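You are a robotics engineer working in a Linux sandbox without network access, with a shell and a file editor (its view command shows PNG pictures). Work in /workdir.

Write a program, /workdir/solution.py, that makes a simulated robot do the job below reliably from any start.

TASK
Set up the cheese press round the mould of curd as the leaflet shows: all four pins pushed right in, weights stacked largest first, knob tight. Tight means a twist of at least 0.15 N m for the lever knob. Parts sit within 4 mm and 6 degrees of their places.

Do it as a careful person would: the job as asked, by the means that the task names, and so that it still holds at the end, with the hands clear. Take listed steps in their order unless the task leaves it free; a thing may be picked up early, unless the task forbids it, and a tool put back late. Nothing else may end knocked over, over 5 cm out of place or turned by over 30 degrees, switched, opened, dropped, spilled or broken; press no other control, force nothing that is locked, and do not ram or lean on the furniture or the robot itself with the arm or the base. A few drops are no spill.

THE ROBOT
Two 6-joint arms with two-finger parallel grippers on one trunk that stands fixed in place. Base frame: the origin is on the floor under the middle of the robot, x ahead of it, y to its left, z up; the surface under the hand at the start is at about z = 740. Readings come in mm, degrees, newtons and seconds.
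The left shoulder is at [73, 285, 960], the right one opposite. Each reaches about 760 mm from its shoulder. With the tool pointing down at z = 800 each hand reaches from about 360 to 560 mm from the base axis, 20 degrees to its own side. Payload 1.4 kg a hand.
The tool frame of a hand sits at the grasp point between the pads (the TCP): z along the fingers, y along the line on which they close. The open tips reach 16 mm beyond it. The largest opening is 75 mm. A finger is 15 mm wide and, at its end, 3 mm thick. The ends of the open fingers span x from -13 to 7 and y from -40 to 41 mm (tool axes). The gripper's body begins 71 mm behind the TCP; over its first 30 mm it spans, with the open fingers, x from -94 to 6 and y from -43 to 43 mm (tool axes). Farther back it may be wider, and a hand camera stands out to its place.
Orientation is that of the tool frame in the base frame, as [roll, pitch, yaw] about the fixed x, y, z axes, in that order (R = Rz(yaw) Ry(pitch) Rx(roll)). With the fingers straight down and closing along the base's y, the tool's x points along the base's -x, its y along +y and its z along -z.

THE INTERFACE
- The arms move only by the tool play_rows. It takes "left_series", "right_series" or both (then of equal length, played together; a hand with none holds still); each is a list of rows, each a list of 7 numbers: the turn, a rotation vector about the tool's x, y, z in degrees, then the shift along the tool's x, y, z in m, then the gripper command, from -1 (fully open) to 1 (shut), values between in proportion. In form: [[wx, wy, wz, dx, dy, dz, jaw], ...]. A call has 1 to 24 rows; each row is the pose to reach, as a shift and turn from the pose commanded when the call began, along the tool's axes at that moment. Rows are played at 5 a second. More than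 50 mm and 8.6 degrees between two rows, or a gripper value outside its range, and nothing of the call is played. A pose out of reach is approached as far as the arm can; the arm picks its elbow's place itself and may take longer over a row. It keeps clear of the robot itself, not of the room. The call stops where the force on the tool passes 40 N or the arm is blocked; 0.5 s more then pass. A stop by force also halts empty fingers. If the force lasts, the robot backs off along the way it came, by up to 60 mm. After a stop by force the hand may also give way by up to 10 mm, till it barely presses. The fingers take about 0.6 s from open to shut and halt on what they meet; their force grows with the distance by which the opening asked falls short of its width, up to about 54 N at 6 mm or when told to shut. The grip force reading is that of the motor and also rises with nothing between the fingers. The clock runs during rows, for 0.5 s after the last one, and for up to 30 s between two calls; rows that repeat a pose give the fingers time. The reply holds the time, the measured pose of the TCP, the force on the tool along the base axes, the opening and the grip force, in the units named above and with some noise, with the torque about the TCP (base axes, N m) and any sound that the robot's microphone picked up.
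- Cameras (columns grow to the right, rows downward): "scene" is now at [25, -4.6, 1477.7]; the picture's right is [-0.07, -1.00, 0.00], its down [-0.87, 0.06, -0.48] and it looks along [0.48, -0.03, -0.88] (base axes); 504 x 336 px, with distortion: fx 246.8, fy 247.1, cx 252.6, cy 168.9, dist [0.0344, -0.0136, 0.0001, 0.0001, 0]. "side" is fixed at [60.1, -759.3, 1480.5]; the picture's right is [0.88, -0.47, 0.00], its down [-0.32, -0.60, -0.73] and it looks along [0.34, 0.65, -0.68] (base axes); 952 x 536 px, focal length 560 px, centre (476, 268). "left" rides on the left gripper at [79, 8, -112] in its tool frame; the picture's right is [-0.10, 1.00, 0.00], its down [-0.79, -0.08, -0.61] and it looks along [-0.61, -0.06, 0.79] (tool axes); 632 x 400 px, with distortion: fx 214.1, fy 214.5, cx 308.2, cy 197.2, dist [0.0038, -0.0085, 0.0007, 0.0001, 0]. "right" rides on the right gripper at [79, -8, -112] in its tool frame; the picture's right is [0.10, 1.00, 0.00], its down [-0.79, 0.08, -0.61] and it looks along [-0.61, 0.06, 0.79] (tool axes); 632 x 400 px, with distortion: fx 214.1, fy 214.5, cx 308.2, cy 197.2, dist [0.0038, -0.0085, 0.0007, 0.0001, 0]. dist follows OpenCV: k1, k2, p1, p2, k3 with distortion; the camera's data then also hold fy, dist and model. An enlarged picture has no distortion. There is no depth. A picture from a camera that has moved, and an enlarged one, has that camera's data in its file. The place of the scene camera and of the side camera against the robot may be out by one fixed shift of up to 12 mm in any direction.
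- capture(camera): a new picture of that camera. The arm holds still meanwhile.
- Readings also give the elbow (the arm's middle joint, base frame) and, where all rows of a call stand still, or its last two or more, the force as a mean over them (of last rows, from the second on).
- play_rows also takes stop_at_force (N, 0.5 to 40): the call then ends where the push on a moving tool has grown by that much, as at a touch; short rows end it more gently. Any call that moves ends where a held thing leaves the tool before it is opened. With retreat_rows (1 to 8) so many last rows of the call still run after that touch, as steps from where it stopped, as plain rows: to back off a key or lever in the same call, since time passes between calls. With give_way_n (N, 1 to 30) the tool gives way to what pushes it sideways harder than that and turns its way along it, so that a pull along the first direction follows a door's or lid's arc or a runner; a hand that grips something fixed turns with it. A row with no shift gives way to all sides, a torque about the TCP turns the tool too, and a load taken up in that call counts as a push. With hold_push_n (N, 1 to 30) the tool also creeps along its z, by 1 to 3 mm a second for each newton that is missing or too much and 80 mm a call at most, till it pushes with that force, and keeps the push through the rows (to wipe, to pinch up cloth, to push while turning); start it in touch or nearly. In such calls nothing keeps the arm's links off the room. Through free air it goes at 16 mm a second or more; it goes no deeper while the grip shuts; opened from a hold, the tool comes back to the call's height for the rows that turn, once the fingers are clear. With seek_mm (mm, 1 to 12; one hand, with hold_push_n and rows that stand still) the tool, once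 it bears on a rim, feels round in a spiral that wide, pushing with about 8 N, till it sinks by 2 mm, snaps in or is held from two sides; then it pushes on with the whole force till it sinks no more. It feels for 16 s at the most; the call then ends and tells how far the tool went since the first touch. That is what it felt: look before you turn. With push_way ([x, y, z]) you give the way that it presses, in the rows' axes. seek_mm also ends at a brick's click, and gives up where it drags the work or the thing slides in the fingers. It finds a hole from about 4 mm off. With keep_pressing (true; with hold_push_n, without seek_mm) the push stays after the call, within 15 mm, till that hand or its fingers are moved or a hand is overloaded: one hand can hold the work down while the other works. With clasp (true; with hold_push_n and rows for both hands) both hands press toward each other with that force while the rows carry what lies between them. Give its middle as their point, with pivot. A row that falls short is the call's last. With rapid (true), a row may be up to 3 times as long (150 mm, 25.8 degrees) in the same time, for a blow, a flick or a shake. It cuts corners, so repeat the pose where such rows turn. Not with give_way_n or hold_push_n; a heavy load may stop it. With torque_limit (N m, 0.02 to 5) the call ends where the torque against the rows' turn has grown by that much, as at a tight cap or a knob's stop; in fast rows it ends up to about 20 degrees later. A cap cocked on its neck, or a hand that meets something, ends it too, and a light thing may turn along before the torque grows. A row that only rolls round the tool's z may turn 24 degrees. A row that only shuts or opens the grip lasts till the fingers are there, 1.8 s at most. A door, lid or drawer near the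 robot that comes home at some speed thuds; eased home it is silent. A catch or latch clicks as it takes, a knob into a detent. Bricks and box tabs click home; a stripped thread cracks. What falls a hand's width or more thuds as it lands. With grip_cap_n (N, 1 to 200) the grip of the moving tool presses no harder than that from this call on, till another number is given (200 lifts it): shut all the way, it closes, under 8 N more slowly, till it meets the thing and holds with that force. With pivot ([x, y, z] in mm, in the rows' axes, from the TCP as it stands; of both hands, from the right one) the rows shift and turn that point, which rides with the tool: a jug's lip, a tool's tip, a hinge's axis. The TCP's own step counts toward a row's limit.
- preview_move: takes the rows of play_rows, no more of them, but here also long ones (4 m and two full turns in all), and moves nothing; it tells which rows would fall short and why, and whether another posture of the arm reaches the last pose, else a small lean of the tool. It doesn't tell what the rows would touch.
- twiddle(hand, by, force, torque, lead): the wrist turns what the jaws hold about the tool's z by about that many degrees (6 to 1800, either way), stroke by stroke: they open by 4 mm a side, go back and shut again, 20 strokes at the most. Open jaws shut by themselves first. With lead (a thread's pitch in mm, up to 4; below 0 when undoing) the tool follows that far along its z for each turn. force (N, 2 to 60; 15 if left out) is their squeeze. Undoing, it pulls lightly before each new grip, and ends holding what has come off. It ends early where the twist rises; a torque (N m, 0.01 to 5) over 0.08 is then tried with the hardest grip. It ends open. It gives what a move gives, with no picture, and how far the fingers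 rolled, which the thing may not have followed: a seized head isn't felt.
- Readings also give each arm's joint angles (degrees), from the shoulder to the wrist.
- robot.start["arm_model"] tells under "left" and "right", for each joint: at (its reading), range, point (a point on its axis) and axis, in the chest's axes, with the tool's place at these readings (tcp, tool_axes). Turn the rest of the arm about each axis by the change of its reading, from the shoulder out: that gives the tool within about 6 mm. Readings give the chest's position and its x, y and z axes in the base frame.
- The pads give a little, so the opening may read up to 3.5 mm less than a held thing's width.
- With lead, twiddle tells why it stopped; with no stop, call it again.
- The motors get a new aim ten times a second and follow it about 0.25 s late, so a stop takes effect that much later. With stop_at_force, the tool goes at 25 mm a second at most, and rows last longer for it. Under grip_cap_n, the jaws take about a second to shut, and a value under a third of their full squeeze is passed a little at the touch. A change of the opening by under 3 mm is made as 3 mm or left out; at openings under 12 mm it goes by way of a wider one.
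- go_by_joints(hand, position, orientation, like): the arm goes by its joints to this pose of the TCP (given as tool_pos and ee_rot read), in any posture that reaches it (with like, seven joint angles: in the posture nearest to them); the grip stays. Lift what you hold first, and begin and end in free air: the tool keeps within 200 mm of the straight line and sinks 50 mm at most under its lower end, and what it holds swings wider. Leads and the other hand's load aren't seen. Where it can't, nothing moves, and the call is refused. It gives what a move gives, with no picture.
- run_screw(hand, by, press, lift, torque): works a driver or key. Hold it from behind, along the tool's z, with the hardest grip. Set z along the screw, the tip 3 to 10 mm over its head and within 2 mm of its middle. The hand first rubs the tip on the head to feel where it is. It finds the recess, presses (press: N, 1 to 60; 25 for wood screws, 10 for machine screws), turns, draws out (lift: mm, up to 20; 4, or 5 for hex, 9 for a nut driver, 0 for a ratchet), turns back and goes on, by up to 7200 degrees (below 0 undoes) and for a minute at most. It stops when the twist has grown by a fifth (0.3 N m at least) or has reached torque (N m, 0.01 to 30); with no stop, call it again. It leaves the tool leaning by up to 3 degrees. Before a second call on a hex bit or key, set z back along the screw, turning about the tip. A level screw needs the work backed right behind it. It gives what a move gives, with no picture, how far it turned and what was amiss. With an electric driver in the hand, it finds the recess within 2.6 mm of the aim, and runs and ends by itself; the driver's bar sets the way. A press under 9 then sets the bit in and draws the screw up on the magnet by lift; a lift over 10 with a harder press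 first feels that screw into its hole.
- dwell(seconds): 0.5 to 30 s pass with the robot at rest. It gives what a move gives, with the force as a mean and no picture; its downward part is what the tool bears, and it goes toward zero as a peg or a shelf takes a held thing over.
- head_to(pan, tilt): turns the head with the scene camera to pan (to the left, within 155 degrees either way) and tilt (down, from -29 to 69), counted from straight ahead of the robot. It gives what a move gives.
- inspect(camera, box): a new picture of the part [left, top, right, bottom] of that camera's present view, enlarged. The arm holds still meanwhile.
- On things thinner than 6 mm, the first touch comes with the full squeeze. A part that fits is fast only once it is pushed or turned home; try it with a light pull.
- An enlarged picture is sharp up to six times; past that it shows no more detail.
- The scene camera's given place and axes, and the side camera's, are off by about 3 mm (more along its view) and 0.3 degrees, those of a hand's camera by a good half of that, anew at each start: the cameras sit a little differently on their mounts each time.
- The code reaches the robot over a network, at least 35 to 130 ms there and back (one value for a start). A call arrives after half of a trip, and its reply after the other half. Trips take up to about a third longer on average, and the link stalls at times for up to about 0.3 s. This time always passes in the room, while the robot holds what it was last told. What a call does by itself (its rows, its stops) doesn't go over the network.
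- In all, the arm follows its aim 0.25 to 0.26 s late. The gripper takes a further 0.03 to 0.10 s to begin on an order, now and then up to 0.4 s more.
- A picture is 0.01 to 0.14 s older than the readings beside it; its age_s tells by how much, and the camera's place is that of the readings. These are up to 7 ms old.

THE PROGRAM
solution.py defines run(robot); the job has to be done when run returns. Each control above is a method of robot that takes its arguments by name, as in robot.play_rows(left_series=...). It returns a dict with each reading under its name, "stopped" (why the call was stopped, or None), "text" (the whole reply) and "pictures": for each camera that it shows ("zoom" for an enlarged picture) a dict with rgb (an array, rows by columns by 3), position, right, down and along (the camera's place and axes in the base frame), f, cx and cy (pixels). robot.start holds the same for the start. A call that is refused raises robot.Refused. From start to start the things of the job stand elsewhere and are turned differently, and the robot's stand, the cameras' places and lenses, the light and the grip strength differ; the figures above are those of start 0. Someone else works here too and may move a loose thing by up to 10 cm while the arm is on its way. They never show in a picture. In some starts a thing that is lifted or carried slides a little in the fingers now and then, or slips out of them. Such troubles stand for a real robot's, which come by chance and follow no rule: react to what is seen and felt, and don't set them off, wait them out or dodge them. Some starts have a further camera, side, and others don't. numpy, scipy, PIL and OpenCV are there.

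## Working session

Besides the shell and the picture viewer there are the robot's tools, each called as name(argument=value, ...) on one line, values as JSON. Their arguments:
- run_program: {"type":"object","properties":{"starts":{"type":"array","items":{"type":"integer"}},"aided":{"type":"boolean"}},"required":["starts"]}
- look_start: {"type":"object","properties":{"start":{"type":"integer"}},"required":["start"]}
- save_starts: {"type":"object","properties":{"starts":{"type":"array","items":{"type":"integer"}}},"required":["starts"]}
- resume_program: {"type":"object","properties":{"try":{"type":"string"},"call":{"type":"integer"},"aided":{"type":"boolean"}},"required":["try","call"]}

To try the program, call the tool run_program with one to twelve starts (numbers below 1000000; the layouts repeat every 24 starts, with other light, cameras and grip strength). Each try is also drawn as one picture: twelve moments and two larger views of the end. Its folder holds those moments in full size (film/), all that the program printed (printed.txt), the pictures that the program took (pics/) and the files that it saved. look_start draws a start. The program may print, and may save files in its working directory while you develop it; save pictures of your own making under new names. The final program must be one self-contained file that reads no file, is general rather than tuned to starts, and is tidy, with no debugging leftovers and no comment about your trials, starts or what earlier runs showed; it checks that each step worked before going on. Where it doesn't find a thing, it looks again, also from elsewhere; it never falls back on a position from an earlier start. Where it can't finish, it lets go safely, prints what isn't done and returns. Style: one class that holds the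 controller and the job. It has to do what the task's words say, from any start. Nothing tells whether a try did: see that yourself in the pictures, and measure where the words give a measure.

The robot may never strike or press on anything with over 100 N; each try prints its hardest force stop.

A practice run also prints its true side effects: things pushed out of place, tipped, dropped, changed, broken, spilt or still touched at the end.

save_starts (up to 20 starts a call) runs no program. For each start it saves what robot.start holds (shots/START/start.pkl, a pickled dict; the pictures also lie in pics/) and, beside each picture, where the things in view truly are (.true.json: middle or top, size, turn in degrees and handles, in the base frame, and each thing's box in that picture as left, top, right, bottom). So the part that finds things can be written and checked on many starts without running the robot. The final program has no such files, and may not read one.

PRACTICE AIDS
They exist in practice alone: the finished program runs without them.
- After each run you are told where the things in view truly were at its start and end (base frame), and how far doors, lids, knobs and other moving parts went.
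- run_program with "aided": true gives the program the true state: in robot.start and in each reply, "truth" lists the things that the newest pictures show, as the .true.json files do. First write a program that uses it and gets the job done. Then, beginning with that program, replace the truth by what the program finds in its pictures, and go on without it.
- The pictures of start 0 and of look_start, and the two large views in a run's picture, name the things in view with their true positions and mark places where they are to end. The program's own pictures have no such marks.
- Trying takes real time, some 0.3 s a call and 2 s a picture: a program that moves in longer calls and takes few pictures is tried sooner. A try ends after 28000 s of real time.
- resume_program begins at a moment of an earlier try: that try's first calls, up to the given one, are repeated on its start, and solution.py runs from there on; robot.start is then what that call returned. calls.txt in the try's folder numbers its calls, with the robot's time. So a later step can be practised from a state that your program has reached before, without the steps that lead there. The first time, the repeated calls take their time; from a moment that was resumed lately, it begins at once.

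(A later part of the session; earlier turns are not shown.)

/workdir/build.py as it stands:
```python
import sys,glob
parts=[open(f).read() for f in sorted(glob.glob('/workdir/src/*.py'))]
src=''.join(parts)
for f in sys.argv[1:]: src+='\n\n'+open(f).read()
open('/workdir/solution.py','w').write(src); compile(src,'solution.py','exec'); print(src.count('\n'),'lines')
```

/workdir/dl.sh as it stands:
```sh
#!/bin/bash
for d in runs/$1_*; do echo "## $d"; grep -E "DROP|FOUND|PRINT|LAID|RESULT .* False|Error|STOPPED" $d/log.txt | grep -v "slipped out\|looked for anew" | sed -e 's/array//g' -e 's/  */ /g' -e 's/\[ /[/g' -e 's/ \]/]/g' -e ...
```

run_program(starts=[121,124,128,131,134,137,140,142], aided=true)

```text
start 121: the program ran to its end; ended at 719 s after 372 calls; force stops 0; side effects: cheese follower was dropped, not set down; cheese mould was dropped, not set down; cheese weight red was dropped, not set down; picture: runs/054_start121/film.png
truly, at the start (base frame, mm): press frame middle [493.0, -56.0, 850.0], turned 86.0 degrees; whey pan middle [483.0, 217.0, 750.0], turned 10.0 degrees; cheese mould middle [333.0, 168.0, 775.0], turned -112.0 degrees; follower disc middle [319.0, 375.0, 761.0], turned -13.0 degrees; guide bar middle [338.0, -52.0, 749.0], turned -88.0 degrees; plunger rod middle [237.0, 245.0, 777.0], turned 42.0 degrees; press lever middle [235.0, 44.0, 781.0], turned 89.0 degrees; steel pin middle [308.0, -216.0, 749.0], turned -117.0 degrees; steel pin middle [289.0, -253.0, 749.0], turned -117.0 degrees; steel pin middle [270.0, -289.0, 749.0], turned -117.0 degrees; steel pin middle [251.0, -327.0, 749.0], turned -117.0 degrees; black weight middle [419.0, -297.0, 746.0], turned -173.0 degrees; red weight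 middle [694.0, -384.0, 746.0], turned -97.0 degrees; green weight middle [529.0, -312.0, 746.0], turned -35.0 degrees; yellow weight middle [459.0, -416.0, 746.0], turned -107.0 degrees; lever knob middle [542.0, -440.0, 754.0], turned -27.0 degrees
truly, at the end (base frame, mm): press frame middle [493.0, -56.0, 850.0], turned 86.0 degrees; whey pan middle [483.0, 217.0, 750.0], turned 10.0 degrees; cheese mould middle [482.0, 412.0, 775.0], turned -21.0 degrees; follower disc middle [337.0, 168.0, 773.0], turned 180.0 degrees; guide bar middle [336.0, -58.0, 749.0], turned -93.0 degrees; plunger rod middle [335.0, 140.0, 750.0], turned -65.0 degrees; press lever middle [418.0, -514.0, 781.0], turned 30.0 degrees; steel pin middle [308.0, -216.0, 749.0], turned -117.0 degrees; steel pin middle [289.0, -253.0, 749.0], turned -117.0 degrees; steel pin middle [270.0, -289.0, 749.0], turned -117.0 degrees; steel pin middle [251.0, -327.0, 749.0], turned -117.0 degrees; black weight middle [419.0, -297.0, 746.0], turned -173.0 degrees; red weight middle [597.0, -368.0, 746.0], turned -96.0 degrees; green weight middle [529.0, -312.0, 746.0], turned -35.0 degrees; yellow weight middle [459.0, -416.0, 746.0], turned -107.0 degrees; lever knob middle [385.0, 88.0, 754.0], turned 90.0 degrees

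start 124: the program ran to its end; ended at 739 s after 421 calls; force stops 0; side effects: cheese guide was dropped, not set down; cheese lever was dropped, not set down; cheese weight red was dropped, not set down; picture: runs/054_start124/film.png
truly, at the start (base frame, mm): press frame middle [540.0, -98.0, 850.0], turned -89.0 degrees; whey pan middle [540.0, 158.0, 750.0], turned -62.0 degrees; cheese mould middle [386.0, 228.0, 775.0], turned -121.0 degrees; follower disc middle [616.0, 310.0, 761.0], turned 24.0 degrees; guide bar middle [396.0, -35.0, 749.0], turned -91.0 degrees; plunger rod middle [378.0, 363.0, 777.0], turned 77.0 degrees; press lever middle [310.0, -56.0, 781.0], turned -90.0 degrees; steel pin middle [372.0, -307.0, 749.0], turned -90.0 degrees; steel pin middle [372.0, -349.0, 749.0], turned -90.0 degrees; steel pin middle [372.0, -389.0, 749.0], turned -90.0 degrees; steel pin middle [372.0, -431.0, 749.0], turned -90.0 degrees; black weight middle [463.0, -360.0, 746.0], turned -84.0 degrees; red weight middle [673.0, -430.0, 746.0], turned -151.0 degrees; green weight middle [566.0, -417.0, 746.0], turned -95.0 degrees; yellow weight middle [541.0, -491.0, 746.0], turned -92.0 degrees; lever knob middle [663.0, -503.0, 754.0], turned -129.0 degrees
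truly, at the end (base frame, mm): press frame middle [540.0, -98.0, 850.0], turned -89.0 degrees; whey pan middle [540.0, 158.0, 750.0], turned -62.0 degrees; cheese mould middle [386.0, 228.0, 775.0], turned -121.0 degrees; follower disc middle [616.0, 310.0, 761.0], turned 24.0 degrees; guide bar middle [331.0, -75.0, 749.0], turned -58.0 degrees; plunger rod middle [348.0, -15.0, 750.0], turned 53.0 degrees; press lever middle [420.0, -572.0, 781.0], turned 149.0 degrees; steel pin middle [554.0, -205.0, 776.0], turned -91.0 degrees; steel pin middle [372.0, -349.0, 749.0], turned -90.0 degrees; steel pin middle [372.0, -390.0, 749.0], turned -90.0 degrees; steel pin middle [373.0, -432.0, 749.0], turned -91.0 degrees; black weight middle [463.0, -360.0, 746.0], turned -84.0 degrees; red weight middle [370.0, 49.0, 746.0], turned -64.0 degrees; green weight middle [566.0, -417.0, 746.0], turned -95.0 degrees; yellow weight middle [541.0, -491.0, 746.0], turned -92.0 degrees; lever knob middle [374.0, -625.0, 754.0], turned -65.0 degrees

start 128: the program ran to its end; ended at 809 s after 455 calls; force stops 0; side effects: cheese guide was dropped, not set down; cheese weight red was dropped, not set down; cheese follower was dropped, not set down; picture: runs/054_start128/film.png
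truly, at the start (base frame, mm): press frame middle [510.0, 180.0, 850.0], turned -90.0 degrees; whey pan middle [656.0, 453.0, 750.0], turned -22.0 degrees; cheese mould middle [476.0, 517.0, 775.0], turned -92.0 degrees; follower disc middle [346.0, 614.0, 761.0], turned -38.0 degrees; guide bar middle [369.0, 254.0, 749.0], turned -86.0 degrees; plunger rod middle [470.0, 406.0, 777.0], turned -125.0 degrees; press lever middle [291.0, 281.0, 781.0], turned -87.0 degrees; steel pin middle [298.0, -29.0, 749.0], turned -89.0 degrees; steel pin middle [299.0, -71.0, 749.0], turned -89.0 degrees; steel pin middle [299.0, -111.0, 749.0], turned -89.0 degrees; steel pin middle [300.0, -153.0, 749.0], turned -89.0 degrees; black weight middle [442.0, -70.0, 746.0], turned -93.0 degrees; red weight middle [652.0, -201.0, 746.0], turned -33.0 degrees; green weight middle [584.0, -37.0, 746.0], turned 105.0 degrees; yellow weight middle [547.0, -106.0, 746.0], turned -158.0 degrees; lever knob middle [562.0, -233.0, 754.0], turned -59.0 degrees
truly, at the end (base frame, mm): press frame middle [510.0, 180.0, 850.0], turned -90.0 degrees; whey pan middle [656.0, 453.0, 750.0], turned -22.0 degrees; cheese mould middle [476.0, 517.0, 775.0], turned -92.0 degrees; follower disc middle [560.0, 841.0, 761.0], turned -37.0 degrees; guide bar middle [423.0, -295.0, 749.0], turned -29.0 degrees; plunger rod middle [327.0, 511.0, 777.0], turned -21.0 degrees; press lever middle [388.0, 421.0, 781.0], turned 90.0 degrees; steel pin middle [298.0, -29.0, 749.0], turned -89.0 degrees; steel pin middle [299.0, -71.0, 749.0], turned -89.0 degrees; steel pin middle [299.0, -111.0, 749.0], turned -89.0 degrees; steel pin middle [300.0, -153.0, 749.0], turned -89.0 degrees; black weight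 middle [442.0, -70.0, 746.0], turned -93.0 degrees; red weight middle [480.0, -144.0, 746.0], turned -78.0 degrees; green weight middle [584.0, -37.0, 746.0], turned 105.0 degrees; yellow weight middle [547.0, -106.0, 746.0], turned -158.0 degrees; lever knob middle [541.0, -264.0, 754.0], turned 136.0 degrees

start 131: the program ran to its end; ended at 1043 s after 548 calls; force stops 0; side effects: cheese weight red was dropped, not set down; cheese lever was dropped, not set down; cheese guide was dropped, not set down; picture: runs/054_start131/film.png
truly, at the start (base frame, mm): press frame middle [474.0, 136.0, 850.0], turned -93.0 degrees; whey pan middle [533.0, 383.0, 750.0], turned 92.0 degrees; cheese mould middle [347.0, 392.0, 775.0], turned -95.0 degrees; follower disc middle [335.0, 559.0, 761.0], turned 81.0 degrees; guide bar middle [336.0, 187.0, 749.0], turned -86.0 degrees; plunger rod middle [435.0, 353.0, 777.0], turned 114.0 degrees; press lever middle [244.0, 269.0, 781.0], turned -87.0 degrees; steel pin middle [265.0, -125.0, 749.0], turned -75.0 degrees; steel pin middle [276.0, -165.0, 749.0], turned -75.0 degrees; steel pin middle [287.0, -205.0, 749.0], turned -75.0 degrees; steel pin middle [298.0, -245.0, 749.0], turned -75.0 degrees; black weight middle [336.0, -6.0, 746.0], turned 57.0 degrees; red weight middle [667.0, -179.0, 746.0], turned 141.0 degrees; green weight middle [576.0, -92.0, 746.0], turned 122.0 degrees; yellow weight middle [485.0, -232.0, 746.0], turned 118.0 degrees; lever knob middle [589.0, -306.0, 754.0], turned -82.0 degrees
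truly, at the end (base frame, mm): press frame middle [474.0, 136.0, 850.0], turned -93.0 degrees; whey pan middle [533.0, 383.0, 750.0], turned 92.0 degrees; cheese mould middle [347.0, 392.0, 775.0], turned -95.0 degrees; follower disc middle [596.0, -299.0, 761.0], turned -9.0 degrees; guide bar middle [592.0, -450.0, 749.0], turned 33.0 degrees; plunger rod middle [445.0, -330.0, 777.0], turned -127.0 degrees; press lever middle [541.0, 569.0, 781.0], turned 29.0 degrees; steel pin middle [265.0, -125.0, 749.0], turned -75.0 degrees; steel pin middle [276.0, -165.0, 749.0], turned -75.0 degrees; steel pin middle [287.0, -205.0, 749.0], turned -75.0 degrees; steel pin middle [298.0, -245.0, 749.0], turned -75.0 degrees; black weight middle [336.0, -6.0, 746.0], turned 57.0 degrees; red weight middle [386.0, -122.0, 746.0], turned 141.0 degrees; green weight middle [576.0, -92.0, 746.0], turned 122.0 degrees; yellow weight middle [485.0, -232.0, 746.0], turned 118.0 degrees; lever knob middle [481.0, -134.0, 754.0], turned 26.0 degrees

start 134: the program ran to its end; ended at 646 s after 358 calls; force stops 0; side effects: none; picture: runs/054_start134/film.png
truly, at the start (base frame, mm): press frame middle [547.0, 76.0, 850.0], turned -77.0 degrees; whey pan middle [342.0, 184.0, 750.0], turned -151.0 degrees; cheese mould middle [419.0, 336.0, 775.0], turned 16.0 degrees; follower disc middle [545.0, 375.0, 761.0], turned 46.0 degrees; guide bar middle [375.0, -32.0, 749.0], turned -87.0 degrees; plunger rod middle [365.0, 586.0, 777.0], turned 138.0 degrees; press lever middle [274.0, -70.0, 781.0], turned -93.0 degrees; steel pin middle [370.0, -211.0, 749.0], turned -103.0 degrees; steel pin middle [361.0, -252.0, 749.0], turned -103.0 degrees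; steel pin middle [352.0, -292.0, 749.0], turned -103.0 degrees; steel pin middle [343.0, -333.0, 749.0], turned -103.0 degrees; black weight middle [484.0, -148.0, 746.0], turned -94.0 degrees; red weight middle [657.0, -267.0, 746.0], turned 55.0 degrees; green weight middle [562.0, -190.0, 746.0], turned -115.0 degrees; yellow weight middle [504.0, -287.0, 746.0], turned 72.0 degrees; lever knob middle [575.0, -446.0, 754.0], turned 162.0 degrees
truly, at the end (base frame, mm): press frame middle [547.0, 76.0, 850.0], turned -77.0 degrees; whey pan middle [342.0, 184.0, 750.0], turned -151.0 degrees; cheese mould middle [419.0, 336.0, 775.0], turned 16.0 degrees; follower disc middle [485.0, 473.0, 761.0], turned 46.0 degrees; guide bar middle [364.0, -34.0, 749.0], turned -90.0 degrees; plunger rod middle [420.0, -393.0, 777.0], turned -3.0 degrees; press lever middle [425.0, 533.0, 781.0], turned 29.0 degrees; steel pin middle [370.0, -211.0, 749.0], turned -103.0 degrees; steel pin middle [361.0, -252.0, 749.0], turned -103.0 degrees; steel pin middle [352.0, -292.0, 749.0], turned -103.0 degrees; steel pin middle [343.0, -333.0, 749.0], turned -103.0 degrees; black weight middle [484.0, -148.0, 746.0], turned -94.0 degrees; red weight middle [569.0, -332.0, 746.0], turned 55.0 degrees; green weight middle [562.0, -190.0, 746.0], turned -115.0 degrees; yellow weight middle [504.0, -287.0, 746.0], turned 72.0 degrees; lever knob middle [335.0, -446.0, 754.0], turned 4.0 degrees

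start 137: the program ran to its end; ended at 711 s after 393 calls; force stops 0; side effects: none; picture: runs/054_start137/film.png
truly, at the start (base frame, mm): press frame middle [536.0, 222.0, 850.0], turned -88.0 degrees; whey pan middle [577.0, 513.0, 750.0], turned -42.0 degrees; cheese mould middle [392.0, 392.0, 775.0], turned 85.0 degrees; follower disc middle [380.0, 576.0, 761.0], turned 166.0 degrees; guide bar middle [391.0, 178.0, 749.0], turned -95.0 degrees; plunger rod middle [485.0, 634.0, 777.0], turned -32.0 degrees; press lever middle [305.0, 282.0, 781.0], turned -88.0 degrees; steel pin middle [325.0, -101.0, 749.0], turned -72.0 degrees; steel pin middle [338.0, -141.0, 749.0], turned -72.0 degrees; steel pin middle [351.0, -180.0, 749.0], turned -72.0 degrees; steel pin middle [363.0, -220.0, 749.0], turned -72.0 degrees; black weight middle [454.0, -67.0, 746.0], turned -95.0 degrees; red weight middle [550.0, -16.0, 746.0], turned -78.0 degrees; green weight middle [633.0, 1.0, 746.0], turned -160.0 degrees; yellow weight middle [572.0, -107.0, 746.0], turned -101.0 degrees; lever knob middle [505.0, -170.0, 754.0], turned 125.0 degrees
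truly, at the end (base frame, mm): press frame middle [536.0, 222.0, 850.0], turned -88.0 degrees; whey pan middle [577.0, 513.0, 750.0], turned -42.0 degrees; cheese mould middle [392.0, 392.0, 775.0], turned 85.0 degrees; follower disc middle [395.0, 598.0, 761.0], turned -127.0 degrees; guide bar middle [364.0, 179.0, 749.0], turned -91.0 degrees; plunger rod middle [497.0, 634.0, 777.0], turned -39.0 degrees; press lever middle [485.0, 689.0, 781.0], turned 0.0 degrees; steel pin middle [334.0, -2.0, 746.0], turned -31.0 degrees; steel pin middle [338.0, -141.0, 749.0], turned -72.0 degrees; steel pin middle [351.0, -180.0, 749.0], turned -72.0 degrees; steel pin middle [363.0, -220.0, 749.0], turned -72.0 degrees; black weight middle [454.0, -67.0, 746.0], turned -95.0 degrees; red weight middle [571.0, -209.0, 746.0], turned -43.0 degrees; green weight middle [633.0, 1.0, 746.0], turned -160.0 degrees; yellow weight middle [572.0, -107.0, 746.0], turned -101.0 degrees; lever knob middle [483.0, -208.0, 754.0], turned 29.0 degrees

start 140: the program ran to its end; ended at 666 s after 363 calls; force stops 0; side effects: cheese weight red was dropped, not set down; cheese lever was dropped, not set down; cheese mould was dropped, not set down; picture: runs/054_start140/film.png
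truly, at the start (base frame, mm): press frame middle [510.0, 180.0, 850.0], turned -90.0 degrees; whey pan middle [707.0, 479.0, 750.0], turned -174.0 degrees; cheese mould middle [395.0, 493.0, 775.0], turned 151.0 degrees; follower disc middle [568.0, 623.0, 761.0], turned -23.0 degrees; guide bar middle [369.0, 256.0, 749.0], turned -80.0 degrees; plunger rod middle [646.0, 346.0, 777.0], turned -76.0 degrees; press lever middle [292.0, 283.0, 781.0], turned -90.0 degrees; steel pin middle [355.0, -20.0, 749.0], turned -86.0 degrees; steel pin middle [357.0, -62.0, 749.0], turned -86.0 degrees; steel pin middle [360.0, -102.0, 749.0], turned -86.0 degrees; steel pin middle [363.0, -144.0, 749.0], turned -86.0 degrees; black weight middle [463.0, -35.0, 746.0], turned -100.0 degrees; red weight middle [623.0, -56.0, 746.0], turned -47.0 degrees; green weight middle [539.0, -43.0, 746.0], turned -82.0 degrees; yellow weight middle [446.0, -126.0, 746.0], turned -66.0 degrees; lever knob middle [423.0, -209.0, 754.0], turned -71.0 degrees
truly, at the end (base frame, mm): press frame middle [510.0, 180.0, 850.0], turned -90.0 degrees; whey pan middle [707.0, 479.0, 750.0], turned -174.0 degrees; cheese mould middle [423.0, 483.0, 775.0], turned 105.0 degrees; follower disc middle [482.0, 601.0, 761.0], turned -23.0 degrees; guide bar middle [362.0, 631.0, 749.0], turned 60.0 degrees; plunger rod middle [448.0, 390.0, 777.0], turned -76.0 degrees; press lever middle [569.0, -207.0, 781.0], turned 30.0 degrees; steel pin middle [355.0, -20.0, 749.0], turned -86.0 degrees; steel pin middle [357.0, -62.0, 749.0], turned -86.0 degrees; steel pin middle [360.0, -102.0, 749.0], turned -86.0 degrees; steel pin middle [363.0, -144.0, 749.0], turned -86.0 degrees; black weight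 middle [463.0, -35.0, 746.0], turned -100.0 degrees; red weight middle [363.0, 180.0, 746.0], turned 1.0 degrees; green weight middle [539.0, -43.0, 746.0], turned -82.0 degrees; yellow weight middle [446.0, -126.0, 746.0], turned -66.0 degrees; lever knob middle [423.0, -209.0, 754.0], turned -71.0 degrees

start 142: the program ran to its end; ended at 698 s after 390 calls; force stops 0; side effects: none; picture: runs/054_start142/film.png
truly, at the start (base frame, mm): press frame middle [557.0, 171.0, 850.0], turned -99.0 degrees; whey pan middle [675.0, 496.0, 750.0], turned 124.0 degrees; cheese mould middle [444.0, 483.0, 775.0], turned -76.0 degrees; follower disc middle [400.0, 702.0, 761.0], turned -173.0 degrees; guide bar middle [387.0, 226.0, 749.0], turned -89.0 degrees; plunger rod middle [379.0, 631.0, 777.0], turned -1.0 degrees; press lever middle [296.0, 284.0, 781.0], turned -101.0 degrees; steel pin middle [339.0, -71.0, 749.0], turned -93.0 degrees; steel pin middle [337.0, -113.0, 749.0], turned -93.0 degrees; steel pin middle [335.0, -154.0, 749.0], turned -93.0 degrees; steel pin middle [333.0, -196.0, 749.0], turned -93.0 degrees; black weight middle [349.0, 36.0, 746.0], turned -89.0 degrees; red weight middle [674.0, -154.0, 746.0], turned -9.0 degrees; green weight middle [517.0, -57.0, 746.0], turned 95.0 degrees; yellow weight middle [447.0, -86.0, 746.0], turned -55.0 degrees; lever knob middle [422.0, -261.0, 754.0], turned -165.0 degrees
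truly, at the end (base frame, mm): press frame middle [557.0, 171.0, 850.0], turned -99.0 degrees; whey pan middle [675.0, 496.0, 750.0], turned 124.0 degrees; cheese mould middle [457.0, 505.0, 775.0], turned -86.0 degrees; follower disc middle [577.0, -212.0, 761.0], turned 97.0 degrees; guide bar middle [395.0, 596.0, 749.0], turned 30.0 degrees; plunger rod middle [492.0, 331.0, 750.0], turned -9.0 degrees; press lever middle [489.0, 386.0, 781.0], turned 60.0 degrees; steel pin middle [339.0, -71.0, 749.0], turned -93.0 degrees; steel pin middle [337.0, -113.0, 749.0], turned -93.0 degrees; steel pin middle [335.0, -154.0, 749.0], turned -93.0 degrees; steel pin middle [333.0, -196.0, 749.0], turned -93.0 degrees; black weight middle [350.0, 33.0, 746.0], turned -92.0 degrees; red weight middle [674.0, -154.0, 746.0], turned -9.0 degrees; green weight middle [517.0, -57.0, 746.0], turned 95.0 degrees; yellow weight middle [447.0, -86.0, 746.0], turned -55.0 degrees; lever knob middle [489.0, -181.0, 754.0], turned 119.0 degrees
```

```bash
cd /workdir && python build.py && W=135 ./dl.sh 054
```

```text
2237 lines
## runs/054_start121
20 DROP mould h 147 tilt -7 base 0 [510.4 420. 923.8]
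32 FOUND mould [510.9 425. 740.] [0. 0. 1.] TRUE [([511, 417, 775], 0)]
53 LAID mould 0.74 [([482, 412, 775], 0)]
67 DROP knob h 58 tilt 7 base 0 [328. 119.9 811.2]
80 FOUND knob [336.7 95.7 749.5] [-0.5 -0.8 0.3] TRUE [([326, 75, 762], 138)]
80  the knob can't be stood up. @persist/step/set_upright/doubt
86 FOUND knob [322.2 75.9 740.] [0. 0. 1.] TRUE [([326, 75, 762], 138)]
94  the knob is not where it was. @persist/step/take/grip/doubt
104 FOUND knob [336.6 95.9 749.2] [-0.4 -0.8 0.4] TRUE [([326, 75, 762], 138)]
104  the knob can't be stood up. @persist/step/set_upright/doubt
104 RESULT knob False
120 DROP plunger h 181 tilt -35 base 1 [511.5 84.7 1000.8]
132 FOUND plunger [376.7 113.3 750.] [-1. -0. 0.] TRUE [([339, 104, 750], 90)]
145  the plunger did not come between the pads. @persist/step/set_upright/take/grip
154 FOUND plunger [303.3 107.1 750.] [1. 0. 0.] TRUE [([339, 101, 750], 90)]
166  the plunger did not come between the pads. @persist/step/set_upright/take/grip
175 FOUND plunger [303.2 106.8 750.] [1. 0. 0.] TRUE [([339, 100, 750], 90)]
187  the plunger did not come between the pads. @persist/step/set_upright/take/grip
187 RESULT plunger False
202 DROP follower h 195 tilt 15 base 0 [353.3 425.2 955.3]
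213 FOUND follower [346.8 431.5 740.] [0. 0. 1.] TRUE [([347, 423, 761], 0)]
236 LAID follower 0.22 [([337, 168, 773], 23)]
252 DROP lever h 54 tilt -6 base 0 [447.4 -510.3 834.7]
263 FOUND lever [471.9 -480.1 756.] [0.5 0.9 0.] TRUE [([487, -452, 756], 90)]
291 FOUND lever [533.4 -562.1 740.] [0. 0. 1.] TRUE [([528, -569, 781], 0)]
317 LAID lever 0.83 [([418, -514, 781], 0)]
329 DROP red h 112 tilt 19 base 0 [596.4 -358.5 856.]
340 FOUND red [591.2 -355.3 740.] [0. 0. 1.] TRUE [([587, -366, 746], 0)]
364 LAID red 0.98 [([597, -368, 746], 0)]
## runs/054_start124
22 DROP lever h 195 tilt -2 base 0 [417.6 -572.2 976.9]
33 FOUND lever [453.8 -527.4 758.2] [0.5 0.9 -0.] TRUE [([468, -493, 758], 90)]
63 FOUND lever [474.2 -621.9 740.] [0. 0. 1.] TRUE [([468, -623, 781], 0)]
86 LAID lever 0.90 [([413, -568, 781], 0)]
93  the knob is not where it was. @persist/step/take/grip/doubt
102 FOUND knob [591.6 -534.4 740.] [0. 0. 1.] TRUE [([586, -535, 754], 0)]
115 DROP knob h 203 tilt -20 base 0 [483.6 -514.9 965.3]
126 FOUND knob [541.3 -594.5 769.] [-0. -0. -1.] TRUE [([535, -595, 754], 180)]
155 FOUND knob [451.4 -636.7 748.6] [-0.5 -0.8 0.4] TRUE [([437, -649, 754], 69)]
170  the right arm can't reach. @persist/step/set_upright/lay/travel
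173  there is no room to lay the knob down. @persist/free_hands/put_aside
173 RESULT knob False
176  there is no room to lay the knob down. @persist/stand_clear/free_hands/put_aside
179  there is no room to lay the knob down. @persist/free_hands/put_aside
182  there is no room to lay the knob down. @persist/free_hands/put_aside
185  there is no room to lay the knob down. @persist/free_hands/put_aside
200 DROP bar h 130 tilt -43 base 0 [368.2 -59.2 889.1]
207  there is no room to lay the knob down. @persist/free_hands/put_aside
212  there is no room to lay the knob down. @persist/free_hands/put_aside
217  there is no room to lay the knob down. @persist/free_hands/put_aside
217 RESULT bar False
222  there is no room to lay the knob down. @persist/stand_clear/free_hands/put_aside
226  there is no room to lay the knob down. @persist/free_hands/put_aside
230  there is no room to lay the knob down. @persist/free_hands/put_aside
234  there is no room to lay the knob down. @persist/free_hands/put_aside
247 DROP plunger h 48 tilt -31 base 0 [401.6 22.7 830.3]
253  there is no room to lay the knob down. @persist/free_hands/put_aside
257  there is no room to lay the knob down. @persist/free_hands/put_aside
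261  there is no room to lay the knob down. @persist/free_hands/put_aside
261 RESULT plunger False
265  there is no room to lay the knob down. @persist/stand_clear/free_hands/put_aside
269  there is no room to lay the knob down. @persist/free_hands/put_aside
273  there is no room to lay the knob down. @persist/free_hands/put_aside
277  there is no room to lay the knob down. @persist/free_hands/put_aside
296 DROP red h 136 tilt 32 base 0 [319.8 77.3 874.]
308 FOUND red [325.2 70.4 740.] [0. 0. 1.] TRUE [([320, 70, 746], 0)]
335 LAID red 0.20 [([370, 49, 746], 0)]
348 DROP first pin h 185 tilt -24 base 1 [530.2 -203. 972.5]
390 FOUND first pin [527.5 -184.7 789.4] [0.1 -0.3 0.9] TRUE [([554, -205, 776], 86), ([372, -349, 749], 90), ([372, -390, 749], 90), (
396  the first pin is not where it was. @persist/step/take/grip/doubt
411 FOUND first pin [566.2 -196.6 781.1] [-0.2 -0.1 1.] TRUE [([554, -205, 776], 86), ([372, -349, 749], 90), ([372, -390, 749], 90), (
411  no plan. @persist/step
413  no plan. @persist/step
413 RESULT first pin False
## runs/054_start128
23 DROP bar h 127 tilt 6 base 0 [420.3 -270. 882.1]
35 FOUND bar [431.3 -270.8 740.] [0. 0. 1.] TRUE [([430, -267, 749], 0)]
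58 LAID bar 0.81 [([423, -295, 749], 0)]
71 DROP follower h 199 tilt -40 base 0 [366.3 638.3 968.7]
112 FOUND follower [515. 555.6 740.] [0. 0. 1.] TRUE [([560, 841, 761], 0)]
124  the follower is not where it was. @persist/step/take/grip/doubt
163 FOUND follower [466.7 478.8 792.2] [0.2 0.2 1.] TRUE [([560, 841, 761], 0)]
171  the follower is not where it was. @persist/step/take/grip/doubt
190 FOUND follower [531.3 530.2 740.] [0. 0. 1.] TRUE [([560, 841, 761], 0)]
196  the follower is not where it was. @persist/step/take/grip/doubt
196 RESULT follower False
213 DROP red h 210 tilt -14 base 1 [533.7 75.6 989.4]
225 FOUND red [530.4 71.6 770.2] [-0. 0. 1.] TRUE [([530, 75, 776], 0)]
251 LAID red 0.98 [([480, -144, 746], 0)]
264 DROP knob h 136 tilt -3 base 0 [542.5 -269.9 896.4]
275 FOUND knob [661.7 -188.1 748.2] [-0.5 -0.8 0.4] TRUE [([652, -196, 754], 68)]
305 FOUND knob [299.2 -332.5 740.] [0. 0. 1.] TRUE [([300, -328, 754], 0)]
327 LAID knob 0.84 [([541, -264, 754], 0)]
340 DROP plunger h 189 tilt -15 base 0 [488.5 393.1 967.9]
351 FOUND plunger [459. 385.3 750.] [-1. -0.3 0.] TRUE [([422, 376, 750], 90)]
379 FOUND plunger [361.1 450.9 740.] [0. 0. 1.] TRUE [([360, 452, 777], 0)]
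401 LAID plunger 0.83 [([327, 511, 777], 0)]
415 DROP lever h 112 tilt 3 base 0 [390.8 570.6 895.7]
426 FOUND lever [418.5 577.7 740.] [0. 0. 1.] TRUE [([417, 578, 781], 0)]
447 LAID lever 0.82 [([388, 421, 781], 0)]
## runs/054_start131
22 DROP lever h 170 tilt 35 base 0 [570.3 548. 955.1]
22  the left arm can't reach. @persist/step/slide/drive
31  the lever is not where it was. @persist/step/take/grip/doubt
40 FOUND lever [592.2 506.7 740.] [0. 0. 1.] TRUE [([590, 506, 781], 0)]
65 LAID lever 0.80 [([541, 569, 781], 0)]
79 DROP knob h 162 tilt -5 base 1 [491. 18.4 946.7]
91 FOUND knob [522.1 26.2 751.9] [1. -0.1 0.2] TRUE [([509, 23, 785], 90)]
91  the knob can't be stood up. @persist/step/set_upright/doubt
97 FOUND knob [522.1 26.3 751.9] [1. -0.1 0.2] TRUE [([509, 23, 785], 90)]
97  the knob can't be stood up. @persist/step/set_upright/doubt
103 FOUND knob [498.1 25.4 785.1] [1. -0.1 0.] TRUE [([509, 23, 785], 90)]
133 FOUND knob [391.9 -119.3 755.1] [0.9 -0.5 0.] TRUE [([400, -128, 755], 90)]
163 FOUND knob [420.3 -446.9 755.8] [0. 1. -0.] TRUE [([414, -433, 755], 90)]
192 FOUND knob [305.3 -419.8 740.] [0. 0. 1.] TRUE [([299, -420, 754], 0)]
215 LAID knob 0.75 [([475, -123, 754], 0)]
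228 DROP plunger h 156 tilt -9 base 1 [437.9 26.8 961.7]
239 FOUND plunger [481.4 -46.3 750.] [0.7 -0.7 0.] TRUE [([505, -73, 750], 90)]
272 FOUND plunger [317.5 -502.2 750.] [1. -0. 0.] TRUE [([347, -503, 750], 90)]
302 FOUND plunger [393.4 -19.5 750.] [-0. -1. 0.] TRUE [([389, -58, 750], 90)]
332 FOUND plunger [241.6 -330.9 740.] [0. 0. 1.] TRUE [([236, -331, 777], 180)]
355 LAID plunger 0.90 [([445, -330, 777], 180)]
362  the follower is not where it was. @persist/step/take/grip/doubt
371 FOUND follower [365.2 616.8 740.] [0. 0. 1.] TRUE [([366, 616, 761], 0)]
385 DROP follower h 41 tilt -14 base 1 [493.2 3.4 834.2]
407 FOUND follower [493.2 5.8 770.] [0. 0. 1.] TRUE [([490, 4, 791], 0)]
433 LAID follower 0.79 [([596, -299, 761], 0)]
448 DROP red h 196 tilt -22 base 1 [511.6 1.4 983.9]
460 FOUND red [509.1 4.6 770.] [0. 0. 1.] TRUE [([505, 3, 776], 0)]
484 LAID red 0.83 [([386, -122, 746], 0)]
501 DROP bar h 154 tilt 13 base 0 [331.9 178.3 907.4]
512 FOUND bar [304.4 178.5 765.] [1. 0. 0.] TRUE [([312, 178, 765], 90)]
543 FOUND bar [598.7 -449.5 740.] [0. 0. 1.] TRUE [([592, -450, 749], 180)]
543  no plan. @persist/step
543  no plan. @persist/step
543  no plan. @persist/step
543 RESULT bar False
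## runs/054_start134
22 DROP bar h 54 tilt 29 base 0 [451.8 502.6 804.2]
33 FOUND bar [458. 498.2 740.] [0. 0. 1.] TRUE [([462, 494, 749], 0)]
57 LAID bar 0.92 [([364, -34, 749], 0)]
71 DROP plunger h 203 tilt -44 base 1 [590.3 -25.4 1023.1]
83 FOUND plunger [475. -76.3 750.] [-1. 0.1 0.] TRUE [([439, -76, 750], 90)]
111 FOUND plunger [301.4 -388.6 740.] [0. 0. 1.] TRUE [([301, -392, 777], 180)]
133 LAID plunger 0.81 [([420, -393, 777], 180)]
146 DROP red h 188 tilt -40 base 0 [608.9 -300.9 946.3]
157 FOUND red [619.3 -301.1 740.] [0. 0. 1.] TRUE [([618, -306, 746], 0)]
182 LAID red 0.97 [([569, -332, 746], 0)]
182  no plan. @persist/step
197 DROP knob h 89 tilt -18 base 0 [517.8 -392.3 850.8]
208 FOUND knob [596.6 -406.5 769.] [0. -0. -1.] TRUE [([596, -411, 754], 180)]
239 FOUND knob [318.1 -443.1 751.9] [0.9 0.3 0.2] TRUE [([335, -446, 754], 68)]
246  the knob is not where it was. @persist/step/set_upright/take/grip/doubt
255 FOUND knob [334.1 -434.1 740.] [0. 0. 1.] TRUE [([335, -446, 754], 68)]
255  no plan. @persist/step
255 RESULT knob False
268 DROP follower h 89 tilt -4 base 0 [511.4 450.6 849.5]
279 FOUND follower [504.9 448.8 740.] [0. 0. 1.] TRUE [([507, 442, 761], 0)]
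302 LAID follower 0.82 [([485, 473, 761], 0)]
316 DROP lever h 49 tilt -10 base 0 [544.3 535.9 836.8]
327 FOUND lever [553.9 545.7 740.] [0. 0. 1.] TRUE [([556, 538, 781], 0)]
350 LAID lever 0.81 [([425, 533, 781], 0)]
## runs/054_start137
19 DROP first pin h 110 tilt -14 base 0 [421.7 0.4 866.2]
31 FOUND first pin [367.5 0.7 746.6] [-0.1 -0. 1.] TRUE [([370, 0, 746], 86), ([338, -141, 749], 90), ([351, -180, 749], 90), ([363, -2
53 LAID first pin 0.45 [([334, -2, 746], 86), ([338, -141, 749], 90), ([351, -180, 749], 90), ([363, -220, 749], 90)]
68 DROP lever h 109 tilt -4 base 0 [478.9 689.3 894.5]
79 FOUND lever [476.9 700.4 740.] [0. 0. 1.] TRUE [([481, 698, 781], 0)]
79  no plan. @persist/step
103 LAID lever 0.73 [([485, 689, 781], 0)]
111  the red weight is not where it was. @persist/step/take/grip/doubt
121 FOUND red [471.5 -2.2 740.] [0. 0. 1.] TRUE [([473, -3, 746], 0)]
135 DROP red h 174 tilt -40 base 0 [489.6 -235.4 932.1]
147 FOUND red [537.7 -208. 740.] [0. 0. 1.] TRUE [([538, -209, 746], 0)]
170 LAID red 0.98 [([571, -209, 746], 0)]
184 DROP follower h 59 tilt -38 base 0 [398. 607.3 828.6]
195 FOUND follower [445.4 643.8 740.] [0. 0. 1.] TRUE [([449, 641, 761], 0)]
217 LAID follower 0.81 [([395, 598, 761], 0)]
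230 DROP knob h 183 tilt -34 base 1 [524.1 102.1 974.8]
242 FOUND knob [491.1 85.1 769.] [0. -0. -1.] TRUE [([472, 80, 784], 180)]
242  the knob can't be stood up. @persist/step/set_upright/doubt
248 FOUND knob [471.4 81.6 799.] [0. -0. -1.] TRUE [([472, 80, 784], 180)]
278 FOUND knob [305.6 -316.7 748.4] [0.2 0.9 0.3] TRUE [([310, -303, 754], 68)]
307 FOUND knob [605.1 -417.5 740.] [0. 0. 1.] TRUE [([605, -418, 754], 0)]
330 LAID knob 0.85 [([483, -208, 754], 0)]
346 DROP bar h 46 tilt -44 base 0 [363.8 179.6 793.8]
358 FOUND bar [381.8 182.6 740.] [0. 0. 1.] TRUE [([385, 181, 749], 0)]
384 LAID bar 0.84 [([364, 179, 749], 0)]
## runs/054_start140
20 DROP lever h 125 tilt -20 base 0 [476.2 568.5 910.]
32 FOUND lever [479.9 561.8 756.] [-0.9 -0.5 0.] TRUE [([444, 546, 756], 90)]
68 FOUND lever [414.6 -294.2 740.] [0. 0. 1.] TRUE [([416, -292, 781], 0)]
90 LAID lever 0.83 [([569, -207, 781], 0)]
107 DROP plunger h 104 tilt 12 base 0 [444.5 628.8 881.]
118 FOUND plunger [441.2 623.4 740.] [0. 0. 1.] TRUE [([442, 626, 777], 0)]
140 LAID plunger 0.81 [([448, 390, 777], 0)]
152 DROP mould h 213 tilt 2 base 0 [329.2 632.3 987.3]
164 FOUND mould [333.1 631.9 740.] [0. 0. 1.] TRUE [([334, 634, 775], 0)]
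186 LAID mould 0.75 [([423, 483, 775], 0)]
196 STOPPED stopped in row 6 (left hand): the held thing left the tool
206 FOUND bar [379.1 254.3 740.] [0. 0. 1.] TRUE [([380, 256, 749], 0)]
220 DROP bar h 107 tilt -37 base 0 [349.9 600.4 858.5]
231 FOUND bar [360.7 603.7 740.] [0. 0. 1.] TRUE [([361, 605, 749], 0)]
253 LAID bar 0.91 [([362, 631, 749], 0)]
269 DROP red h 186 tilt 11 base 0 [567.9 -300. 932.9]
280 FOUND red [579.9 -302.7 740.] [0. 0. 1.] TRUE [([579, -299, 746], 0)]
304 LAID red 0.95 [([363, 180, 746], 0)]
321 DROP follower h 98 tilt -17 base 0 [514.2 603.3 860.6]
332 FOUND follower [513.9 603.5 740.] [0. 0. 1.] TRUE [([516, 604, 761], 0)]
355 LAID follower 0.80 [([482, 601, 761], 0)]
## runs/054_start142
21 DROP follower h 152 tilt -15 base 1 [532.1 47.8 942.6]
45 FOUND follower [536.9 51.2 770.] [0. 0. 1.] TRUE [([542, 47, 791], 0)]
71 LAID follower 0.87 [([577, -212, 761], 0)]
85 DROP plunger h 97 tilt -38 base 0 [465.8 405.9 888.6]
96 FOUND plunger [485.4 367.2 750.] [-0.1 -1. 0.] TRUE [([488, 325, 750], 90)]
96  the plunger can't be stood up. @persist/step/set_upright/doubt
102 FOUND plunger [481.4 293.3 750.] [0.1 1. 0.] TRUE [([488, 325, 750], 90)]
102  the plunger can't be stood up. @persist/step/set_upright/doubt
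108 FOUND plunger [485.4 367.2 750.] [-0.1 -1. 0.] TRUE [([488, 325, 750], 90)]
108  the plunger can't be stood up. @persist/step/set_upright/doubt
108 RESULT plunger False
122 DROP bar h 54 tilt -0 base 0 [357.7 597.7 803.6]
133 FOUND bar [364.9 589. 740.] [0. 0. 1.] TRUE [([371, 584, 749], 0)]
158 LAID bar 0.85 [([395, 596, 749], 0)]
172 STOPPED stopped in row 9 (left hand): the held thing left the tool
181 FOUND lever [364.3 222.7 740.] [0. 0. 1.] TRUE [([369, 219, 781], 0)]
206 LAID lever 0.85 [([489, 386, 781], 0)]
219 DROP mould h 43 tilt 3 base 0 [449.8 508.5 817.3]
231 FOUND mould [450.9 504.3 740.] [0. 0. 1.] TRUE [([456, 500, 775], 0)]
241 STOPPED stopped in row 7 (left hand): the held thing left the tool
250 FOUND mould [466.6 491.5 740.] [0. 0. 1.] TRUE [([472, 487, 775], 0)]
272 LAID mould 0.74 [([457, 505, 775], 0)]
287 DROP knob h 105 tilt 16 base 0 [474.1 -270.8 858.4]
298 FOUND knob [419.6 -269. 769.] [-0. -0. -1.] TRUE [([423, -272, 754], 180)]
325 FOUND knob [387.1 -358.3 748.] [0.9 0. 0.4] TRUE [([404, -361, 754], 69)]
354 FOUND knob [602.7 -85.3 740.] [0. 0. 1.] TRUE [([606, -90, 754], 0)]
382 LAID knob 0.75 [([489, -181, 754], 0)]
```

```bash
cd /workdir && ls src && wc -l solution.py && grep -n "def put_aside" -A75 solution.py && grep -n "def free_hands" -A40 solution.py
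```

```text
a_geom.py
b_parts.py
c_vision.py
d_arm.py
e_plan.py
f_search.py
g_control.py
h_job.py
2237 solution.py
2174:    def put_aside(self, arm):
2175-        """Lays what a hand holds on a free spot of the table."""
2176-        part = arm.held
2177-        target = self.aim_at(part, part.pose)
2178-        if in_seat(part, target):
2179-            self.draw_out(arm, target, 25)
2180-        else:
2181-            self.withdraw(arm)
2182-        self.look(arm)
2183-        for room in ROOMS:
2184-            goal = best_spot(arm, self.others(part), free_spots(part, self.others(part), self.on_table, room))
2185-            if goal is not None:
2186-                return self.lay(arm, goal)
2187-        raise Trouble(f"there is no room to lay the {part.label} down")
2188-
2189-    def free_hands(self):
2190-        for arm in self.arms:
2191-            if arm.held and arm.held.kind == "frame":
2192-                self.leave_frame(arm)
2193-            elif arm.held:
2194-                self.put_aside(arm)
2195-            elif not self.parked(arm):
2196-                self.set_jaws(arm, arm.opening + 14 * (arm.jaw == 1))
2197-                self.withdraw(arm)
2198-
2199-    def persist(self, step, *parts):
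2200-        """Does a step, freeing the hands and taking it up anew when it goes wrong; tells whether it got done."""
2201-        for count in range(ATTEMPTS):
2202-            try:
2203-                if count:
2204-                    self.free_hands()
2205-                for part in self.parts.values() if parts else ():
2206-                    if part.lost:
2207-                        self.find(part)
2208-                step(*parts)
2209-                return True
2210-            except (Trouble, self.robot.Refused, ValueError, IndexError) as trouble:
2211-                print(f"Mishap: {trouble}.")
2212-                for part in parts:
2213-                    part.mishaps += 1
2214-        return False
2215-
2216-    def stand_clear(self):
2217-        self.free_hands()
2218-        for arm in self.arms:
2219-            self.park(arm)
2220-
2221-    def work(self):
2222-        """Does the leaflet's steps in their order, and says what is left undone."""
2223-        undone = ["the whole job"]
2224-        if self.persist(self.survey):
2225-            todo = [("standing", self.place_frame, self.parts["frame"]),
2226-                    *[("fitting", self.mount, self.parts[name]) for name in ORDER],
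2227-                    ("tightening", self.tighten, self.parts["knob"])]
2228-            while todo and self.persist(*todo[0][1:]):
2229-                del todo[0]
2230-            undone = [f"{doing} the {part.label}" for doing, _, part in todo]
2231-        if not self.persist(self.stand_clear):
2232-            undone.append("taking the hands clear")
2233-        print(f"Not done: {', '.join(undone)}." if undone else "The cheese press is set up.")
2234-
2235-
2236-def run(robot):
2237-    CheesePress(robot).work()
2189:    def free_hands(self):
2190-        for arm in self.arms:
2191-            if arm.held and arm.held.kind == "frame":
2192-                self.leave_frame(arm)
2193-            elif arm.held:
2194-                self.put_aside(arm)
2195-            elif not self.parked(arm):
2196-                self.set_jaws(arm, arm.opening + 14 * (arm.jaw == 1))
2197-                self.withdraw(arm)
2198-
2199-    def persist(self, step, *parts):
2200-        """Does a step, freeing the hands and taking it up anew when it goes wrong; tells whether it got done."""
2201-        for count in range(ATTEMPTS):
2202-            try:
2203-                if count:
2204-                    self.free_hands()
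2205-                for part in self.parts.values() if parts else ():
2206-                    if part.lost:
2207-                        self.find(part)
2208-                step(*parts)
2209-                return True
2210-            except (Trouble, self.robot.Refused, ValueError, IndexError) as trouble:
2211-                print(f"Mishap: {trouble}.")
2212-                for part in parts:
2213-                    part.mishaps += 1
2214-        return False
2215-
2216-    def stand_clear(self):
2217-        self.free_hands()
2218-        for arm in self.arms:
2219-            self.park(arm)
2220-
2221-    def work(self):
2222-        """Does the leaflet's steps in their order, and says what is left undone."""
2223-        undone = ["the whole job"]
2224-        if self.persist(self.survey):
2225-            todo = [("standing", self.place_frame, self.parts["frame"]),
2226-                    *[("fitting", self.mount, self.parts[name]) for name in ORDER],
2227-                    ("tightening", self.tighten, self.parts["knob"])]
2228-            while todo and self.persist(*todo[0][1:]):
2229-                del todo[0]
```

```bash
cd /workdir && cat sub.py && grep -n "    def " solution.py
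```

```text
def rd(f): return open(f if '.' in f and f[1]!='_' else 'src/'+f).read()
def wr(f,s): open(f if '.' in f and f[1]!='_' else 'src/'+f,'w').write(s)
def sub(f,a,b,n=1):
    s=rd(f); assert s.count(a)>=1,(f,a); wr(f,s.replace(a,b) if n==0 else s.replace(a,b,n))
def cut(f,a,b,new):
    s=rd(f); i=s.index(a); j=s.index(b,i+1) if b else len(s); wr(f,s[:i]+new+s[j:])
A,B,C,D,P,F,G,H='a_geom.py','b_parts.py','c_vision.py','d_arm.py','e_plan.py','f_search.py','g_control.py','h_job.py'
1098:    def crowding(angles):
1104:    def crowding_along(a, b):
1301:    def try_out(place, turns, shifts, handicap, props):
1377:    def __init__(self, robot):
1391:    def things(self):
1394:    def others(self, *left_out):
1400:    def read_pose(reply, arm):
1404:    def note(self, reply, mover=None, path=()):
1427:    def angles(arm):
1431:    def tool(self, arm):
1434:    def play(self, arm, commands, **limits):
1461:    def pin_down(self, arm, reply):
1471:    def drive(self, arm, path, push=None, free=True, **limits):
1505:    def slide(self, arm, tool, step=12.0, **how):
1511:    def back_off(self, arm, shift):
1518:    def withdraw(self, arm):
1526:    def run_up(self, arm, tool, way):
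1534:    def approach(self, arm, tool, way, tolerance, points=(PAD,), tries=3):
1542:    def plunge(self, arm, shift):
1548:    def spheres(self, arm, opening=None):
1552:    def travel(self, arm, tool, opening=None):
1570:    def rest(self, arm, rows=1, **limits):
1574:    def set_jaws(self, arm, opening, **limits):
1579:    def parked(arm):
1582:    def park(self, arm):
1588:    def calibrate_lens(self, arm, picture, reply):
1596:    def steady(self, arm):
1604:    def hand_view(self, arm, points=None):
1613:    def press_parts(self):
1616:    def follow_slip(self, part, views, hand):
1629:    def match(self, arm, hand, views, above, focus, seated, width):
1672:    def look(self, arm, focus=None, spots=(), seated=False, width=1.0):
1697:    def head_view(self, points=None):
1706:    def table_views(self):
1714:    def align_head(self, views, shifts, free_things=()):
1723:    def add_part(self, name, kind, place):
1727:    def survey(self):
1751:    def unrack(self, part):
1754:    def sightings(self):
1769:    def search_seat(self, part):
1778:    def find(self, part):
1783:        def merit(found):
1807:    def doubt(part, words):
1815:    def make_room(self, arm):
1820:    def load(self, arm, part=None, share=1.0):
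1828:    def grip(self, part, plan):
1852:    def check_hold(self, arm, focus=None, spots=()):
1858:    def take(self, part, plan):
1863:    def let_go(self, arm, away, opening=None):
1871:    def lay(self, arm, goal):
1881:    def shift(self, part, target, reserved=(), later=None, bound=np.inf):
1892:    def clear_spot(self, part, target, reserved=()):
1901:    def set_upright(self, part):
1913:    def on_table(self, points):
1918:    def haul(self, frame, plan):
1935:    def leave_frame(self, arm):
1943:    def move_aside(self, part, stand):
1954:    def place_frame(self, frame):
1980:    def aim_at(self, part, goal):
1992:    def short_of(part, target):
1997:    def tool_for(arm, target, short, aside=(0, 0)):
2000:    def rub(self, arm, target, short, middle, size, force, phase=0.0, drag=0.4):
2009:    def feed(self, arm, target, aside):
2024:    def line_up(self, arm, goal):
2031:    def draw_out(self, arm, target, room):
2036:    def insert(self, arm, goal):
2056:    def centre(self, arm, target):
2067:    def carry_plan(self, part):
2080:    def push_home(self, arm, target):
2089:    def leave_seated(self, arm, target):
2106:    def sits_right(self, part):
2111:    def mount(self, part):
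2132:    def start_thread(self, arm):
2138:    def look_at_knob(self, arm):
2148:    def tighten(self, knob):
2174:    def put_aside(self, arm):
2189:    def free_hands(self):
2199:    def persist(self, step, *parts):
2216:    def stand_clear(self):
2221:    def work(self):
```

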